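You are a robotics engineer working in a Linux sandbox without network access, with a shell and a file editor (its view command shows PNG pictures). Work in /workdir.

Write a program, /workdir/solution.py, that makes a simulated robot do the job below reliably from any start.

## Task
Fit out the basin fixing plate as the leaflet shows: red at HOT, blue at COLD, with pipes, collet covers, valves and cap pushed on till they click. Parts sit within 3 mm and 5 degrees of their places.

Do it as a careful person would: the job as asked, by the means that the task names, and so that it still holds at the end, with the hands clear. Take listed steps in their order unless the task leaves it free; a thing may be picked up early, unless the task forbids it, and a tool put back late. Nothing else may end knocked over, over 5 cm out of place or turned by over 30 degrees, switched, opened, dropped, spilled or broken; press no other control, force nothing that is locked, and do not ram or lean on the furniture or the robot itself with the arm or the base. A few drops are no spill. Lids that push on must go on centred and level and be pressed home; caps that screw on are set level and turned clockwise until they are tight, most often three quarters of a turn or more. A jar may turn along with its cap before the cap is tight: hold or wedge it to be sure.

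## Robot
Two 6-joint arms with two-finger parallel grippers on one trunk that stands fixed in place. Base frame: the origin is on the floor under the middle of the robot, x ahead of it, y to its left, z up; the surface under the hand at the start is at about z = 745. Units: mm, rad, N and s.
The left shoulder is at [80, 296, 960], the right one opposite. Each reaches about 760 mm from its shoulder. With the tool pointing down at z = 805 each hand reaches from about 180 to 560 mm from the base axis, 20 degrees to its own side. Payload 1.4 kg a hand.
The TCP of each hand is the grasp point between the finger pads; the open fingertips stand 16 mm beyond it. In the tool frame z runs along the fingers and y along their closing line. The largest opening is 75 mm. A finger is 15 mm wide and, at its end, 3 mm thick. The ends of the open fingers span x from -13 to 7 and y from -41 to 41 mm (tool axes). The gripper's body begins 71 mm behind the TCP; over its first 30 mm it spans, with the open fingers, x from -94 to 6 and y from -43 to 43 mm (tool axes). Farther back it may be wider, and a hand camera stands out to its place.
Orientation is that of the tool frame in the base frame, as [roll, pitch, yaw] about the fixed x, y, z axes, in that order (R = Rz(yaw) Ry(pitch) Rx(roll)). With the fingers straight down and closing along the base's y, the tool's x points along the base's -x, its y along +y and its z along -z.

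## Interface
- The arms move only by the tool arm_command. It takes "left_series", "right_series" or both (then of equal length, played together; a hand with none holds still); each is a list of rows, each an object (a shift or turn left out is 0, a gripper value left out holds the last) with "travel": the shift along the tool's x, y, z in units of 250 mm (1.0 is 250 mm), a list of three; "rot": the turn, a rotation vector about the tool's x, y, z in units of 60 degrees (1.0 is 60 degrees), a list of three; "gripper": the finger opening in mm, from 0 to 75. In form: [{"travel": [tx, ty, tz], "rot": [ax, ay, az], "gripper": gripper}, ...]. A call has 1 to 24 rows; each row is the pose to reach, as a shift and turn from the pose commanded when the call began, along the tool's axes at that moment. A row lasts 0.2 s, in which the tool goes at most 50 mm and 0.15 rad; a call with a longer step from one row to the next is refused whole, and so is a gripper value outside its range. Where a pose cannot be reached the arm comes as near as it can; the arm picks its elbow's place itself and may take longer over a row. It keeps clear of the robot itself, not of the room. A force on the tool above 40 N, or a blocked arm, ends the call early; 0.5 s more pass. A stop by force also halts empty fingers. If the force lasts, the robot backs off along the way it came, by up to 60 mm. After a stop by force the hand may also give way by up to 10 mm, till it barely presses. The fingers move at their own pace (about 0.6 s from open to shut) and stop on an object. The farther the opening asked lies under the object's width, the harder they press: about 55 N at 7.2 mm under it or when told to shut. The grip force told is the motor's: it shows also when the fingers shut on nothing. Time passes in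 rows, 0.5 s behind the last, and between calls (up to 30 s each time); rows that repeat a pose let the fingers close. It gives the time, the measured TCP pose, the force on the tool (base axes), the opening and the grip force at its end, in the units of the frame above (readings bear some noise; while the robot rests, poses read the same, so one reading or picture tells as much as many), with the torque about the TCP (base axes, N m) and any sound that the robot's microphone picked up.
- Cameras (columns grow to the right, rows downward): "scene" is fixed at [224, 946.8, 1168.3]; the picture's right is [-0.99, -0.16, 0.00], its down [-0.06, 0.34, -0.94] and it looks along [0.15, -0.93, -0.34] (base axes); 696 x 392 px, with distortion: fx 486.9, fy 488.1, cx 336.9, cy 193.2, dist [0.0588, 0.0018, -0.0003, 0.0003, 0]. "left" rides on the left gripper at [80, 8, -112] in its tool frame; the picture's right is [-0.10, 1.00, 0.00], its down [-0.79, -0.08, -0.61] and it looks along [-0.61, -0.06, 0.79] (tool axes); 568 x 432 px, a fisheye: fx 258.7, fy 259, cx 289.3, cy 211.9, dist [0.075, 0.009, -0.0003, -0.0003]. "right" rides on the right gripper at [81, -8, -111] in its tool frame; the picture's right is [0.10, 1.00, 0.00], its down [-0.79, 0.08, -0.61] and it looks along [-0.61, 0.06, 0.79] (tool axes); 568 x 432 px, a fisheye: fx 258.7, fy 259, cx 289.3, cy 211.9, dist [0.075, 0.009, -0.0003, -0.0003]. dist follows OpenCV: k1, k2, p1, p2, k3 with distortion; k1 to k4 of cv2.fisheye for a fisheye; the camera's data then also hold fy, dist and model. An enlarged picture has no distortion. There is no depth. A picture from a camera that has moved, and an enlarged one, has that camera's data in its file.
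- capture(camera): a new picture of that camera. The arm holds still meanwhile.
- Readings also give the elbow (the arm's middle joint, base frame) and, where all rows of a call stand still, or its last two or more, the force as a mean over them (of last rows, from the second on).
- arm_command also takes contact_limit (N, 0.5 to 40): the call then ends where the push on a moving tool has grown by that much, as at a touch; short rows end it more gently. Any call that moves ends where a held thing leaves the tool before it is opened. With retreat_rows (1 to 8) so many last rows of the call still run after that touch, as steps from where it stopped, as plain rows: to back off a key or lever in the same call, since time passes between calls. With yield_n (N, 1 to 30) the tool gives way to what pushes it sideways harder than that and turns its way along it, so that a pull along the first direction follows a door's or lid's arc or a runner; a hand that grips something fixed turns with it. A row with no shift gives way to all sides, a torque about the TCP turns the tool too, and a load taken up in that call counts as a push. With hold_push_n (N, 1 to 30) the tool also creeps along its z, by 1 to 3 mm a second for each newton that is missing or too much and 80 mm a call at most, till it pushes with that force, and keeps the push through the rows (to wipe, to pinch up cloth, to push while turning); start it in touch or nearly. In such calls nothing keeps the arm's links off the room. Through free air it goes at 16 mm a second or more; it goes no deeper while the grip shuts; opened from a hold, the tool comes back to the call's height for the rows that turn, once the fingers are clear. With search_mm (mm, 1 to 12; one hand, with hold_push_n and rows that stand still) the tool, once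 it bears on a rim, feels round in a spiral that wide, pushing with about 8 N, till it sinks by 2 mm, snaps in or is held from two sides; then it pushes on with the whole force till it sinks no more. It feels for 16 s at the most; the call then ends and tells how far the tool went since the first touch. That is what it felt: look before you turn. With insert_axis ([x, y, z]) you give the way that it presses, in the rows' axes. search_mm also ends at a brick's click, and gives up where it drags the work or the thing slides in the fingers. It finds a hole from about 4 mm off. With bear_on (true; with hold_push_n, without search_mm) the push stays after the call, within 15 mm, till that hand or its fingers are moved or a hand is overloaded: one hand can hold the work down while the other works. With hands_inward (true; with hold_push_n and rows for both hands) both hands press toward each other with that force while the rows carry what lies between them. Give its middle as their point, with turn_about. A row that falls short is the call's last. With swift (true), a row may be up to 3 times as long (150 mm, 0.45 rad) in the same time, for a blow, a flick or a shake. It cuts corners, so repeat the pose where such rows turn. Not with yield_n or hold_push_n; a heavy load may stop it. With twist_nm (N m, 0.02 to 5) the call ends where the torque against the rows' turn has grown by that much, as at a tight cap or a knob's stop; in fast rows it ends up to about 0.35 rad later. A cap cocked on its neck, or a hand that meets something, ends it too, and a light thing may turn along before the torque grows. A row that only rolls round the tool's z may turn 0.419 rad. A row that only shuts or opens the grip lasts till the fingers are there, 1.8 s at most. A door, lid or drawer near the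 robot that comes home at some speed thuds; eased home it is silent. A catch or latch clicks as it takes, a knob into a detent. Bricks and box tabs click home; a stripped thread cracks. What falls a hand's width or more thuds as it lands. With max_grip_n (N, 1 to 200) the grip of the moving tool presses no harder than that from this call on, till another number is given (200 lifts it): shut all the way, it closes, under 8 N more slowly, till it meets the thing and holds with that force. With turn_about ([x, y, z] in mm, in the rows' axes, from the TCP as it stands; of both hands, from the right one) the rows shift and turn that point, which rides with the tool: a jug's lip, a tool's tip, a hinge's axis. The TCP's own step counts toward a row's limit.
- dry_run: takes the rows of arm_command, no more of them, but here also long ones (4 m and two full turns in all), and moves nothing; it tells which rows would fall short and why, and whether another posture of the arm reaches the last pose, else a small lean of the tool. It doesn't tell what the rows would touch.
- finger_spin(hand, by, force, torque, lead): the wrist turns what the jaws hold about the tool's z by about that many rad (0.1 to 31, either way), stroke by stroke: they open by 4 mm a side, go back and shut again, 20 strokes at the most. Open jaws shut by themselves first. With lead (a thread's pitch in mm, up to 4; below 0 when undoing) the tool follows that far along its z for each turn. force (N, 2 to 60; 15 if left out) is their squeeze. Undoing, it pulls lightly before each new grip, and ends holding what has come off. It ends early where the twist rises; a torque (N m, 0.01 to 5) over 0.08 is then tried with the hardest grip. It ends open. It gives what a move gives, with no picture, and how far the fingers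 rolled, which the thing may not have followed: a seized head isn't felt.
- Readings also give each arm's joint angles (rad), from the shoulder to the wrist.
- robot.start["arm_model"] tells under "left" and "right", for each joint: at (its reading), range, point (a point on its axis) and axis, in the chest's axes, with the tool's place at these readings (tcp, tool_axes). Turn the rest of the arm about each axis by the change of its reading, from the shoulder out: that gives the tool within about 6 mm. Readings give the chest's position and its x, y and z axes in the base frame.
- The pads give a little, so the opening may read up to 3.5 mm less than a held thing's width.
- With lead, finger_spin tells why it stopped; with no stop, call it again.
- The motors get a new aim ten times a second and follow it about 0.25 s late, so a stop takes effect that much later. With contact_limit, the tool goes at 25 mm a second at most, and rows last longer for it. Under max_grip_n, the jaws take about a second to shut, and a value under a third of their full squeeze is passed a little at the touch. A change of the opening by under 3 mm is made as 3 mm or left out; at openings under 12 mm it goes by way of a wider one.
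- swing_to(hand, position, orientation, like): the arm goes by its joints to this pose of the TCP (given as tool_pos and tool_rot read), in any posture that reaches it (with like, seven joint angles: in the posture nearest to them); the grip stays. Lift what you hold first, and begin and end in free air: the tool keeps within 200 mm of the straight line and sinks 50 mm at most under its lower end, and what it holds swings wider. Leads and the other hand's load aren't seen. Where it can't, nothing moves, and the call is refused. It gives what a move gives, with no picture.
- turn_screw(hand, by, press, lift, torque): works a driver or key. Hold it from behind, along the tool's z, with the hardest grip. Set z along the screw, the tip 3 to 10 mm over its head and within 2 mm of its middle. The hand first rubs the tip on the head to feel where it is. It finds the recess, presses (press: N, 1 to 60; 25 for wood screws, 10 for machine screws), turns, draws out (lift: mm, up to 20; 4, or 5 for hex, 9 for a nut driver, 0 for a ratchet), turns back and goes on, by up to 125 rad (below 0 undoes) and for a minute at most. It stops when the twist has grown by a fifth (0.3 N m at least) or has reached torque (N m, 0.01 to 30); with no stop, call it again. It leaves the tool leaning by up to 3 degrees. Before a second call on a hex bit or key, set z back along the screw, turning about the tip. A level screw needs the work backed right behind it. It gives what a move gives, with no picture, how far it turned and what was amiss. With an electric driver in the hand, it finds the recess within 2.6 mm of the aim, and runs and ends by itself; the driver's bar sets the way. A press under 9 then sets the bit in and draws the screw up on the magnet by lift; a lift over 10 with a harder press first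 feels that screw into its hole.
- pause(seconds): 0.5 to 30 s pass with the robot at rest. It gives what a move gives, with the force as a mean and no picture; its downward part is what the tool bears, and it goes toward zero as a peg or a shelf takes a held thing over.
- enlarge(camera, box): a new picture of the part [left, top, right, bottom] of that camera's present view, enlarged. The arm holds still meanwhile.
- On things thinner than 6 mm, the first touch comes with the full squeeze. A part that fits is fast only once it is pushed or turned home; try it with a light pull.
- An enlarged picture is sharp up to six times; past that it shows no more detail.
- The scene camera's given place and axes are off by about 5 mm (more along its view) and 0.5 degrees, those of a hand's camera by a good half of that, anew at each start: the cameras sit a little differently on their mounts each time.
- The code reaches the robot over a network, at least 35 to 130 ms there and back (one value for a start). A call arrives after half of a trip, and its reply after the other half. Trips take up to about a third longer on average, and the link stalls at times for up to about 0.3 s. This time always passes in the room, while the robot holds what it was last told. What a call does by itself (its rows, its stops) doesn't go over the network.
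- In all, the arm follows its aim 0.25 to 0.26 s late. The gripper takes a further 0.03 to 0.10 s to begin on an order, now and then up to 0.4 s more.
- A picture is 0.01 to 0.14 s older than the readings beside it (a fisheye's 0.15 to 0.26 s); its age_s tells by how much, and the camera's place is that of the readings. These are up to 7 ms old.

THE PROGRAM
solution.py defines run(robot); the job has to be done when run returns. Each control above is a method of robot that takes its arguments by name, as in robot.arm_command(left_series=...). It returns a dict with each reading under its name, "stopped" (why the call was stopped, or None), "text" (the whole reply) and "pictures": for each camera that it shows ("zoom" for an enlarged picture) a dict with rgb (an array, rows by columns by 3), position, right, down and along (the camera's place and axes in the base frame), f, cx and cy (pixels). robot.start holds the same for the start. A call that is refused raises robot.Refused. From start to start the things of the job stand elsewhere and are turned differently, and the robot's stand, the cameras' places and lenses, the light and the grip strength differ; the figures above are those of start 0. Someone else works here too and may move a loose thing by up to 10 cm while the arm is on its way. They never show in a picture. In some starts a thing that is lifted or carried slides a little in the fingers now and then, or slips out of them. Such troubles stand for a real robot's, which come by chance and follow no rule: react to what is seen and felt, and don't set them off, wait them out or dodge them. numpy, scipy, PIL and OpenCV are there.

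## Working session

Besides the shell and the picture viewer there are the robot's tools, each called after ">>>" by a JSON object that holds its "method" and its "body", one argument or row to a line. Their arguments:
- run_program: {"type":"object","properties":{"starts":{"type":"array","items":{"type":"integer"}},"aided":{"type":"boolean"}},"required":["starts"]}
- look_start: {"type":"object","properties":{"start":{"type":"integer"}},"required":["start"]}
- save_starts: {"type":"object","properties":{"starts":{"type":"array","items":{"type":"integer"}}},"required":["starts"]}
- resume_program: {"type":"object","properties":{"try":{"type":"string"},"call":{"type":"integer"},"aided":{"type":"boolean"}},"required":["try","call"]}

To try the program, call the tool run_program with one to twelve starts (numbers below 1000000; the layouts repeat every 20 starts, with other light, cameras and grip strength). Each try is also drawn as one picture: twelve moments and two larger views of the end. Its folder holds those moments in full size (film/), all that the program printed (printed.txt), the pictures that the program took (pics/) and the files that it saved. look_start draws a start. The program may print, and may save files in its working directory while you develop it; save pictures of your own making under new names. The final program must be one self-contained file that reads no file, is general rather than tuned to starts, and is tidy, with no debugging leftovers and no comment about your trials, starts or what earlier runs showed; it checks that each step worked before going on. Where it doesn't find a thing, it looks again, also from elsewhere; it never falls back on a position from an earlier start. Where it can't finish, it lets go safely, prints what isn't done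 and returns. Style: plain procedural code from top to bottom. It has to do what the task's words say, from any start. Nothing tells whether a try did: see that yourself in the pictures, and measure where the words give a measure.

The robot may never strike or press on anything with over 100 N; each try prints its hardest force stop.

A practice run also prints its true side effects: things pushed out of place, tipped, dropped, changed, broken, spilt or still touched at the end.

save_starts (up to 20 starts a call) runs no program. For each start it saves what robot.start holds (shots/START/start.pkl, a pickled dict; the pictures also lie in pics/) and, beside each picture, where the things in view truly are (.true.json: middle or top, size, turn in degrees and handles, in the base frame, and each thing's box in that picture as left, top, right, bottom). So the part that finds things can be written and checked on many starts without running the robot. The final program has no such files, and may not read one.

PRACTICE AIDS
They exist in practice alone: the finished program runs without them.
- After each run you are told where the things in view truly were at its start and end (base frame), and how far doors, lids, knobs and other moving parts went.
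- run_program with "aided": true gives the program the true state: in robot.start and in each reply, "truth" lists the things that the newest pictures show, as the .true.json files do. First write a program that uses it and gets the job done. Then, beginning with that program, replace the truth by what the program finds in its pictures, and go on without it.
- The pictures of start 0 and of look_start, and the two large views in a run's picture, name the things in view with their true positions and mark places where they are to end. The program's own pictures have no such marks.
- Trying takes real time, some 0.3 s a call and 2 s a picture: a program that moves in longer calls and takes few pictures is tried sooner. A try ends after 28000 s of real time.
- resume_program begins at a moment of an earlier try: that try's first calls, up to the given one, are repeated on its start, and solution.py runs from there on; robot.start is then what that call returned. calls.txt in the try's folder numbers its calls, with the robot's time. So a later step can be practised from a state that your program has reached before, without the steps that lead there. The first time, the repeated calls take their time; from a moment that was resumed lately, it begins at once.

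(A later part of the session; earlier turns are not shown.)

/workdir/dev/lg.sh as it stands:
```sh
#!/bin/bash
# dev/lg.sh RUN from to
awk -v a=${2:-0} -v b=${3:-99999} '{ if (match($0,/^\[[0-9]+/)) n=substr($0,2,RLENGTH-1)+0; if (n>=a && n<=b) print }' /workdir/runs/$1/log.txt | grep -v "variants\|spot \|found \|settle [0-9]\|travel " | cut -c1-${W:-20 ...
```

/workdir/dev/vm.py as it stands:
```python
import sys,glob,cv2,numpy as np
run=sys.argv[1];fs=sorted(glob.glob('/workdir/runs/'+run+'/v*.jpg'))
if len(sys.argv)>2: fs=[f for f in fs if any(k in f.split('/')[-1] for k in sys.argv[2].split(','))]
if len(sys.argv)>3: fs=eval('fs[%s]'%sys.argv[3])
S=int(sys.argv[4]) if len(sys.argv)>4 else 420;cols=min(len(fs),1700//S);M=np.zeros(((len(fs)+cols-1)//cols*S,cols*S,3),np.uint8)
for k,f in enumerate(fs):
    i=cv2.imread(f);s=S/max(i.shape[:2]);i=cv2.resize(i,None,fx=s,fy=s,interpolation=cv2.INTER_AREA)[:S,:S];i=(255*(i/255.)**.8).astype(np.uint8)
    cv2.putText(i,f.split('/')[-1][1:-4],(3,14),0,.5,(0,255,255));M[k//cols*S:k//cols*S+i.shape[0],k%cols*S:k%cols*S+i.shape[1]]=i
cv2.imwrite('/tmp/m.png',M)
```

View /tmp/m.png

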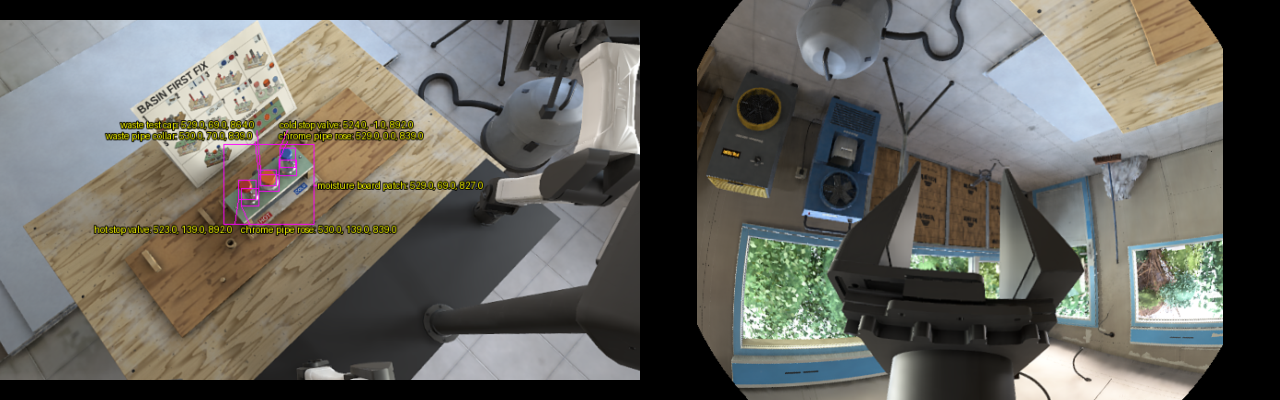

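```bash
cd /workdir; sed -i "s/re.sub(r'.\*?\\\\\[.','',t,1)/t.split('[',1)[-1][1:].replace('hand out of reach, approached as far as the arm can','OOR')/" dev/sm.py; W=150 dev/lg.sh 022_start13 480 592 | grep -v "anchor\|lifted\|eased\|^.\{5,14\} stroke \["
```

```text
[480 1017s]   home? red valve 0.61 [-0.1 -0.1  0.6 -0.2  0.1] twist 0.0
[480 1017s] ==== red valve True
[480 1017s] plan blue valve 8.8 [('right', -38, ([-206, -281, -12], 0)), ('left', 38, 'seat')] spots 902
[484 1029s]   confirm blue valve 0.61 0.86 [ -30.2 -391.7   12.9  -50.2  -27. ] moved [2.1 2.3]
[488 1037s]   at grasp [-0.2  0.1  0.5] 0.22 [-3.3 -0.2  0.7]
[489 1038s]    gripped [ -30.3 -391.5   13.   -50.2  -27.1] F [-2.4 -0.3  1.1] lag [  3.    8.8 -10.3  12.5   7.6   5.9] w 32.0
[494 1049s]   in hand [0.47, 0.47] shift [-0.  -0.4 -3.4] turn [-0.6 -0.9 -2.2]
[496 1054s]    set down [-206.  -281.8  -13.1   -0.     0.2] F [-2.4 -0.1  1.4] lag [  1.8  14.4   8.6   1.6 -23.3  -5.1] w 32.0
[498 1058s] plan blue valve 5.04 [('left', 38, 'seat')] spots 38
[502 1076s]   confirm blue valve 0.55 0.74 [-204.8 -282.7  -11.4    0.     0.1] moved [1.6 1.8]
[505 1082s]   at grasp [ 0.3  0.6 -0.5] 0.45 [-4.   7.2  0.7]
[506 1084s]    gripped [-204.6 -282.7  -12.     0.1    0.3] F [-4.5  8.   0.6] lag [ -7.9  17.2 -10.9 -20.  -14.6  -7.3] w 32.9
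[513 1096s]   in hand [0.57, 0.57] shift [-0.7  0.1  1.2] turn [-0.6 -0.4 -0.3]
[513 1096s]   seat 0.46 [  0.6 -71.1  29.1  -0.    0.1] moved [-0.2  0.2  0.1]
[515 1100s]   settled True [ 0.4 -0.4  0.2]
[516 1102s]   stroke 0 [-0.5 -0.2 -3. ]
[517 1104s]    press 6 [ -6.2 -67.7 107.5   2.9   0.1] F [ 2.  -1.9  1.5] lag [  0.9  38.9 -18.5  69.   -1.2   0.7] w 32.9
[522 1110s]   in hand [0.6, 0.6] shift [5.3 0.6 0.7] turn [ 0.3 -5.6  0.1]
[522 1110s]   seat 0.47 [ -0.2 -70.2  28.2   0.    0. ] moved [-0.2  0.1 -0. ]
[525 1116s]   settled True [-0.3  0.4  1.8]
[526 1118s]   stroke 1 [ 0.4 -0.   5.1]
[527 1120s]    press 6 [ -0.4 -69.9 127.5  -1.6   0.5] F [-6.   2.7  3.1] lag [-0.4 54.  -1.6 67.  -0.7  1.8] w 32.9
[528 1122s]    press 9 [ -1.4 -69.9 125.5  -1.3   0.4] F [-2.9  1.3  6.8] lag [ -1.2  80.   -1.9 102.2   0.3   3.1] w 32.9
[529 1123s] PRINT Trying again: a place is out of reach.
[537 1143s]    set down [-229.9  317.4  -11.3   -0.4   -0.3] F [-1.  -0.1  6. ] lag [  1.2  24.1   3.3 -24.5  -4.   -0.4] w 32.9
[546 1164s] plan blue valve 5.36 [('left', 38, 'seat')] spots 38
[549 1175s]   confirm blue valve 0.47 0.54 [-232.3  318.7  -11.5   -0.3   -0.6] moved [ 9.6 17.5]
[549 1175s] plan blue valve 5.12 [('left', 38, 'seat')] spots 38
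[551 1181s]   confirm blue valve 0.58 0.6 [-230.3  317.   -11.5   -0.     0.3] moved [2.6 1. ]
[554 1188s]   at grasp [ 0.  -0.4 -0.1] 1.05 [-1.5  1.1  1.9]
[555 1189s]    gripped [-230.2  317.3  -11.9   -0.3   -0.4] F [-0.5  0.8  1.5] lag [ 5.  11.7 -0.  -3.7 13.3  6. ] w 32.9
[565 1209s]   in hand [0.58, 0.58] shift [-0.6 -0.1  0.5] turn [-0.9 -0.6 -0.2]
[565 1209s]   seat 0.35 [  0.8 -70.9  29.    0.    0. ] moved [0.2 0.1 0.1]
[569 1216s]   settled True [-0.5  0.4  1.4]
[570 1219s]   stroke 0 [-1.8  1.  -2.4]
[571 1220s]    press 6 [ -6.2 -67.  111.4   2.1  -0.1] F [-2.4  0.5  0. ] lag [ -2.   39.3 -15.3  70.5   2.1   1.2] w 32.9
[577 1228s]   in hand [0.59, 0.59] shift [5.7 0.3 0.4] turn [ 0.2 -6.4 -0.6]
[577 1228s]   seat 0.44 [  0.4 -70.4  28.5   0.   -0. ] moved [ 0.2  0.1 -0.1]
[587 1245s]   settled False [-5.   2.2 -6.2]
[588 1247s]   stroke 1 [-4.8  2.1 -8.1]
[588 1247s] PRINT Trying again: a place is out of reach.
[591 1252s]    regained left [ -3.  -19.7   9.6   2.3  -7.9  -8. ]
```

```bash
cd /workdir; python3 dev/vm.py 022_start13 0513_hover,0522_hover,0565_hover,0577_hover : 420; W=150 dev/lg.sh 022_start23 436 471 | grep -v "anchor\|lifted\|eased\|^.\{5,14\} stroke \["
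```

```text
[439 988s]   in hand [0.39, 0.61] shift [ 9.2 -0.4 -2.6] turn [ -0.4 -12.2  -8.2]
[439 988s]   seat 0.45 [ -0.1 -71.   28.6  -0.    0.1] moved [-0.1  0.3  0.2]
[443 996s]   settled True [ 0.2 -0.3 -1.5]
[444 998s]   stroke 0 [0.1 0.1 0.8]
[445 1000s]    press 6 [  0.1 -71.9 123.6  -0.7   1.5] F [-5.8  1.   3.9] lag [ 2.7 29.1 12.5 -7.7 82.8  1.6] w 32.2
[446 1001s]    press 9 [  0.3 -72.2 122.5  -0.7   1.8] F [ 5.9 -1.1  8.4] lag [  1.6  43.8  25.9 -13.7 128.9   1.6] w 32.2
[449 1006s]    >> arm_command {} ['right hand out of reach, approached as far as the arm can: row 2 (row 2: joint 4 at its end (1 is at the shoulder);
[455 1012s]   in hand [0.63, 0.63] shift [ 3.5 -0.4  0.5] turn [ 0.1 -4.  -3.8]
[455 1012s]   seat 0.39 [ -0.6 -70.4  27.8  -0.1  -0.1] moved [-0.9 -0.3 -0.1]
[456 1014s]    >> arm_command {} ['right hand out of reach, approached as far as the arm can: row 2 (row 2: joint 4 at its end (1 is at the shoulder);
[465 1029s]   settled False [-8.2 -1.9 21.9]
[466 1032s]   stroke 1 [-12.2   0.4   2.7]
[467 1033s]    press 6 [-14.2 -69.9 123.5  -4.6 -18.7] F [-2.6 -0.9  7.1] lag [ -3.2  38.  -24.9  -7.1 121.2   3.5] w 32.1
[468 1035s]    press 9 [-14.  -70.2 123.6  -4.8 -18.6] F [-7.6  2.3  9.9] lag [ -2.7  61.2 -27.7  -8.7 171.5  -2.1] w 32.1
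[470 1039s] PRINT Trying again: a place is out of reach.
[471 1040s]    regained right [ -1.8  -3.5 -59.4  72.9  -7.8 -33.2]
```

View /tmp/m.png

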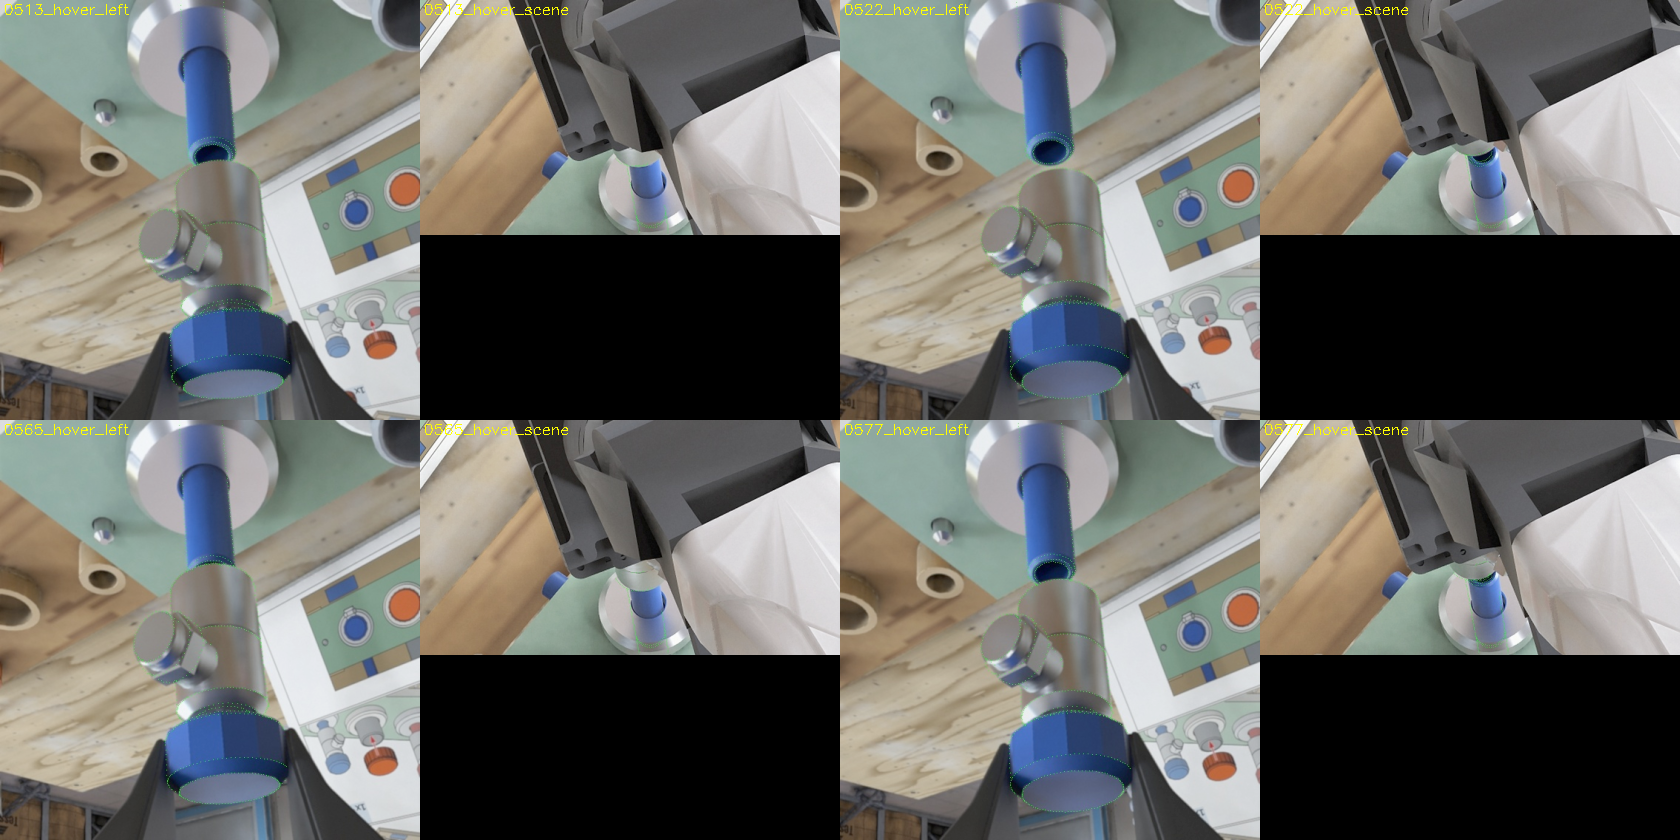

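```bash
cd /workdir && wc -l dev/src/*
```

```text
    11 dev/src/00_head.py
    75 dev/src/10_poses.py
   120 dev/src/20_mesh.py
   110 dev/src/30_models.py
    56 dev/src/35_kit.py
   138 dev/src/40_fit.py
   322 dev/src/50_arm.py
   117 dev/src/55_calibrate.py
   120 dev/src/60_find.py
   159 dev/src/65_parts.py
    60 dev/src/70_survey.py
   259 dev/src/75_plan.py
   318 dev/src/80_skills.py
   111 dev/src/90_job.py
  1976 total
```

```bash
cd /workdir && cat dev/src/75_plan.py
```

```text
# ---------------------------------------------------------------- planning grips and ways

TIP = 10.5
STAND_OFF = 45.0
LEEWAY = 2.0
SPINS = 24
PATCH_PITCH = 24.0
NOWHERE = np.full((1, 3), 1e4)
FINGER_SKIN = {side: skin(FINGERS[side], 5) for side in (1, -1)}
PALM_SKIN = {hand: skin(PALM[hand], 12) for hand in SIDE}


def hand_skin(hand, opening):
    return np.vstack([FINGER_SKIN[side] + side * opening / 2 * Y for side in (1, -1)] + [PALM_SKIN[hand]])


def room(hand, q, opening, obstacles, load=None):
    """The least gap (mm) that a posture leaves round the arm and the points it carries; less counts the farther from the tips."""
    T, links = true_tool(hand, q, 0, ARM[hand]["error"]), apply(WORLD["base"], chain(hand, q)[0][1:])
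    points = hand_skin(hand, opening) if load is None else np.vstack([hand_skin(hand, opening), load])
    gaps = clearance(apply(T, points), obstacles, 32) - 0.03 * (np.linalg.norm(points * (1, 0, 1) - TIP * Z, axis=1) - 15).clip(0)
    arm = np.vstack([np.linspace(links[0], links[1], 8), np.linspace(links[1], links[2], 3)])
    return min(gaps.min(), clearance(arm, obstacles, 70).min() - 38)


def travel(robot, hand, goal, grip=None):
    """Takes the arm by its joints to a posture or a tool pose, over whatever is in the way."""
    regain_aim(robot, hand)
    arm, obstacles = ARM[hand], things() + hand_and_load(OTHER[hand])
    start, goal = posture(hand), goal if goal.ndim == 1 else motor_angles(hand, goal)
    if ease(goal) < 0:
        raise Trouble("a place is out of reach")
    load = apply(arm["held"], skin(arm["part"]["body"], 8)) if arm["part"] else None
    opening = max(arm["opening"], grip or 0)
    ends = [room(hand, q, opening, obstacles, load) for q in (start, goal)]

    def spare(corners):
        least = 99.0
        for a, b in zip(corners, corners[1:]):
            for q in np.linspace(a, b, int(abs(b - a).max() / 0.05) + 2)[1:]:
                wanted = min(18, *(0.7 * gap + 40 * abs(q - end).max() for gap, end in zip(ends, (start, goal))))
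                least = min(least, room(hand, q, opening, obstacles, load) - wanted)
                if least < -10:
                    return least
        return least

    def raised(q, by):
        return np.clip(q - by * np.array([0, 1, -0.25 * (by > 0.2), 0, 0, 0]), JOINT_LOW + 0.05, JOINT_HIGH - 0.05)

    rises = sorted(((a, b) for a in (0, 0.15, 0.3, 0.5, 0.8) for b in (0, 0.15, 0.3, 0.5, 0.8)), key=sum)
    best, most = None, -10
    for a, b in rises:
        corners = [start] + [raised(q, by) for q, by in ((start, a), (goal, b)) if by] + [goal]
        gap = spare(corners)
        if gap > most:
            best, most = corners, gap
        if gap >= 0:
            break
    #D log('   travel', hand, (a, b), most, np.array(ends))
    if best is None:
        raise Trouble("no way is free for the arm")
    if not follow(robot, hand, [q for a, b in zip(best, best[1:]) for q in joint_line(a, b)], grip=grip):
        raise Trouble("the arm was stopped on its way")
    regain_aim(robot, hand)


def grasps(kind):
    """Tool poses in a part's frame. Round parts are taken across, at each lean from SPINS sides; the patch by a long edge."""
    if kind == "patch":
        return np.array([turn(Z, side) @ pose((-39, along, 6)) @ turn(Z, slant) @ turn(Y, 90) @ turn(Z, roll)
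                         for side in (0, 180) for along in range(-75, 76, 15) for slant in range(-40, 41, 10) for roll in (90, -90)])
    result = []
    for lean in np.arange(-30, 46, 7.5) if kind in RINGS else np.arange(-127.5, 128, 7.5):
        least = 1.6 + 5.5 * np.cos(np.radians(lean)) + 6.2 * abs(np.sin(np.radians(lean)))
        result += [pose(max(height, least) * Z, tool_axes(360 * k / SPINS, lean)) @ pose(-TIP * Z)
                   for height in GRIP_HEIGHTS[kind] for k in range(SPINS)]
    return np.array(result)


def is_low_patch(part, T):
    return part["kind"] == "patch" and T[2, 3] < BLOCK_TOP - 10


def tipped(T, grasp, edge):
    """The patch at T with its gripped side turned up about the near (-1) or the far (1) lower edge."""
    side = -np.sign(grasp[0, 3])
    return T @ pose(45 * edge * side * X) @ turn(Y, side * PATCH_PITCH) @ pose(-45 * edge * side * X)


def reach_pose(part, T, grasp):
    """The tool's pose for taking a part at T. For a low patch it is pitched, with the lower finger just under the edge."""
    return tipped(T, grasp, -1) @ pose(7 * Z) @ grasp if is_low_patch(part, T) else T @ grasp


def opening_for(part, taking):
    return min(WIDTH[part["kind"]] + (20 if taking and part["kind"] != "waste" else 12), 75)


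def rise_for(part, T):
    """How far a part at T has to be lifted straight up to be free."""
    if on_its_axis(part, T):
        return max(part["entry"] - T[2, 3], 0) + 30
    return 50.0 if part["kind"] == "patch" else 42.0


def grip_room(hand, part, T, grasp, taking, obstacles):
    """The room to spare (mm) for coming to a part at T, and for lifting it from there; below zero it cuts into the margins."""
    at, opening, spare = reach_pose(part, T, grasp), opening_for(part, taking), 4.0
    shut = tipped(T, grasp, 1) @ grasp if is_low_patch(part, T) else at
    itself, margin = ([], 1.5) if part["kind"] == "patch" else ([(part["body"], T)], 3.5)
    coming = [(at, 0.7), (shifted(at, 3 * Z), margin)] + [(at @ pose(-back * Z), margin) for back in (15, 30, STAND_OFF)]
    checks = [(place, wanted, opening, itself) for place, wanted in coming]
    checks += [(shifted(shut, share * rise_for(part, T) * Z), 3.5, WIDTH[part["kind"]], []) for share in (0.33, 0.66, 1)]
    for k, (place, wanted, width, more) in enumerate(checks):
        q = motor_angles(hand, place)
        gap = room(hand, q, width, obstacles + more) - wanted if ease(q) > 0.04 else -np.inf
        if gap < -2 * LEEWAY:
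            return gap
        spare = min(spare, gap) if 0 < k < len(coming) or gap < 0 else spare
    return spare


def tightness(spare):
    """The cost of a grip with this room to spare."""
    return 0.3 * (4 - spare) + 2.5 * max(-spare, 0) if spare > -LEEWAY else np.inf


def free_spots(part, avoid):
    """Level places in front of the robot with nothing near them."""
    grid = apply(WORLD["base"], np.c_[np.mgrid[270:500:20, -440:441:20].reshape(2, -1).T, np.zeros(12 * 45)])
    others, spots = things(part), []
    inward = np.minimum(140 - abs(grid[:, 0] + 20), 440 - abs(grid[:, 1]))
    grid[:, 2] = np.where(inward > 0, 0, BENCH)
    tall = [(solid(body["hulls"][1:]), T) if body is BOARD else (body, T) for body, T in others if body is not BENCH_TOP]
    gap = np.minimum(clearance(grid + 6 * Z, tall, 110), np.linalg.norm(grid[:, None, :2] - avoid[:, :2], axis=2).min(1))
    level = abs(inward) > (24 if part["body"]["radius"] < 30 else 36)
    for k in np.argsort(-gap):
        if level[k] and gap[k] > 52 and all(np.linalg.norm(grid[k] - other) > 55 for other in spots):
            spots.append(grid[k])
    return spots[:36]


def stopovers(part, avoid):
    """Poses in which a part can be set down on its way: each with whether it may be turned about its axis, and a cost."""
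    kind, result = part["kind"], []
    lying = [turn(Y, 85) @ turn(Z, roll) for roll in (90, -90)] if kind == "valve" else [turn(Y, 90)]
    for spot_at in free_spots(part, avoid) if kind != "patch" else ():
        if kind != "pipe":
            result.append((pose(spot_at), True, 0.0))
        if kind not in RINGS and (part["pose"] is None or part["pose"][2, 2] < 0.7):
            for T in (turn(Z, yaw) @ rest for yaw in range(0, 360, 30) for rest in lying):
                result.append((shifted(T, spot_at - apply(T, part["body"]["middle"]) * (1, 1, 0) - lowest(part["body"], T) * Z), False, 1.0))
    return result


def grip_costs(part, T, options):
    """For each hand and grasp of a part at T, a cost by the arm's posture; infinite where it cannot be."""
    tools = np.array([reach_pose(part, T, grasp) for grasp in options]) if part["kind"] == "patch" else T @ options
    outline = np.array([(-94, 0, -58, 1), (97, 0, -112, 1), (0, 43, -71, 1), (0, -43, -71, 1)], float)
    above = (tools[:, 2] @ outline.T).min(1) > BENCH
    costs = np.full((2, len(options)), np.inf)
    for k, hand in enumerate(SIDE):
        error = ARM[hand]["error"]
        q = joints_for(hand, inverse(true_base(hand, error)) @ tools[above]) - error[:6]
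        cost = 4 * (0.35 - ease(q)).clip(0) + 0.3 * (q[:, 4] - np.pi / 2) ** 2 + 0.05 * q[:, 5] ** 2
        costs[k, above] = np.where(ease(q) > 0.07 + 0.02 * WEIGHT[part["kind"]], cost, np.inf)
    closing_slope, tilt = abs(tools[:, 2, 1]), np.arccos(-tools[:, 2, 2].clip(-1, 1))
    return costs + (0 if part["kind"] == "patch" else 3 * closing_slope ** 2 + 0.5 * tilt ** 2)


def plan(part, obstacles, avoid=None):
    """The first leg (hand, grasp, where to) of the cheapest way to get a part to its seat, or None.

    With points to avoid, the goal is any free spot away from them. The legs between go by stopovers.
    """
    kind, options = part["kind"], grasps(part["kind"])
    seats = [(seat_of(part) @ turn(Z, yaw), kind not in ("valve", "patch"), 0.0) for yaw in ((0, 180) if kind == "patch" else (0,))]
    between_legs = [] if on_its_axis(part, part["pose"]) else stopovers(part, NOWHERE if avoid is None else avoid)
    places = [(part["pose"], False, 0.0)] + (seats if avoid is None else []) + between_legs
    last_goal = len(seats) if avoid is None else len(places) - 1
    costs = np.stack([grip_costs(part, T, options) + extra for T, _, extra in places], 1)
    lean = np.degrees(np.arccos(-options[:, 2, 2].clip(-1, 1)))
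    if kind == "patch":
        costs[:, 0] += (options[:, 1, 3] / 60) ** 2 + 2 * options[:, 1, 2] ** 2
    elif avoid is None and kind in CLICKING:
        costs[:, 1] += 0.03 * (GRIP_HEIGHTS[kind][0] - (options @ (0, 0, TIP, 1))[:, 2]).clip(0)
        costs[:, 1] += (lean / 45) ** 2 + np.where(lean > 46, 4 if kind != "valve" and between_legs else np.inf, 0)
    index = np.arange(len(options))
    nodes = [(p, k) for p, (_, round_, _) in enumerate(places) for k in range(SPINS if round_ else 1)]
    place = np.array([p for p, _ in nodes])
    grasp = np.array([index - index % SPINS + (index + k) % SPINS if k else index for _, k in nodes])
    goals, checked = (place > 0) & (place <= last_goal), np.zeros(costs.shape, bool)

    def check(h, p, g):
        if not checked[h, p, g] and np.isfinite(costs[h, p, g]):
            costs[h, p, g] += tightness(grip_room(list(SIDE)[h], part, places[p][0], options[g], p == 0 or p > last_goal, obstacles))
        checked[h, p, g] = True

    for h, p, g in np.argwhere(np.isfinite(costs[:, :1 + len(seats) * (avoid is None)])):
        check(h, p, g)
    for _ in range(150):
        table = costs[:, place[:, None], grasp]
        to_go = np.where(goals, 0, np.inf)
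        for _ in range(3):
            holding = (table + to_go[:, None])[:, 1:].min(1)
            to_go = np.where(goals, 0, 3 + (table + holding[:, None]).min((0, 2)))
        if not np.isfinite(to_go[0]):
            return None
        node, legs = 0, []
        while not goals[node]:
            h, g = np.unravel_index((table[:, node] + holding).argmin(), holding.shape)
            after = 1 + (table[h, 1:, g] + to_go[1:]).argmin()
            legs, node = legs + [(h, g, node, after)], after
        steps = [(h, place[n], grasp[n, g]) for h, g, *ends in legs for n in ends]
        if all(checked[step] for step in steps):
            break
        for step in steps:
            check(*step)
    h, g, _, after = legs[0]
    #D log('plan', part['name'], to_go[0], [(list(SIDE)[h], round(lean[g] * np.sign(options[g, 2, 0] * -1 + 1e-9)), 'seat' if goals[b] and avoid is None else (places[place[b]][0][:3, 3].round().astype(int).tolist(), round(angle(places[place[b]][0][:3, 2], Z)))) for h, g, a, b in legs], 'spots', len(places))
    return list(SIDE)[h], options[g], places[place[after]][0] @ turn(Z, 360 * nodes[after][1] / SPINS)


def plan_handover(part, obstacles):
    """A way for the patch from one hand to the other: hand, grasp, the place in the air, the other's grasp and the seat."""
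    options = grasps("patch")
    off_centre = (options[:, 1, 3] / 90) ** 2 + options[:, 1, 2] ** 2
    seats = [seat_of(part) @ turn(Z, yaw) for yaw in (0, 180)]

    def usable(T, taking):
        costs = grip_costs(part, T, options) + off_centre
        for h, g in np.argwhere(np.isfinite(costs)):
            costs[h, g] += tightness(grip_room(list(SIDE)[h], part, T, options[g], taking, obstacles))
        return costs

    taking, placing = usable(part["pose"], True), np.array([usable(seat, False) for seat in seats])
    places = [WORLD["base"] @ pose((x, y, 1010)) @ turn(Z, yaw) for x in (500, 550) for y in (-80, 0, 80) for yaw in range(0, 360, 30)]
    holding = np.array([grip_costs(part, T, options) for T in places])
    ways = []
    for h, hand in enumerate(SIDE):
        first, second = (np.flatnonzero(np.isfinite(costs)) for costs in (taking[h], placing[:, 1 - h].min(0)))
        air = holding[:, h][:, first, None] + holding[:, 1 - h][:, None, second]
        total = air.min(0) + taking[h, first, None] + placing[:, 1 - h, second].min(0)
        ways += [(total[a, b], hand, first[a], second[b], air[:, a, b].argmin()) for a, b in np.argwhere(np.isfinite(total))]
    for _, hand, first, second, place in sorted(ways):
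        other, T = OTHER[hand], places[place]
        if all(clearance(apply(options[second] @ pose(-coming * Z), hand_skin(other, 50)),
                         hand_shapes(hand, options[first] @ pose(-leaving * Z), 50)).min() > 15
               for coming, leaving in ((0, 0), (STAND_OFF, 0), (0, STAND_OFF))):
            if min(grip_room(who, part, T, options[g], True, obstacles) for who, g in ((hand, first), (other, second))) >= 0:
                #D log('handover plan', _, hand, options[first][:3, 3], options[first][:3, 2], options[second][:3, 3], options[second][:3, 2], show(T), heading(T[:3, 0]))
                return hand, options[first], T, options[second], seats[placing[:, list(SIDE).index(other), second].argmin()]
    return None


def plan_leg(part, obstacles):
    return plan(part, obstacles) or (plan_handover(part, obstacles) if part["kind"] == "patch" else None)
```

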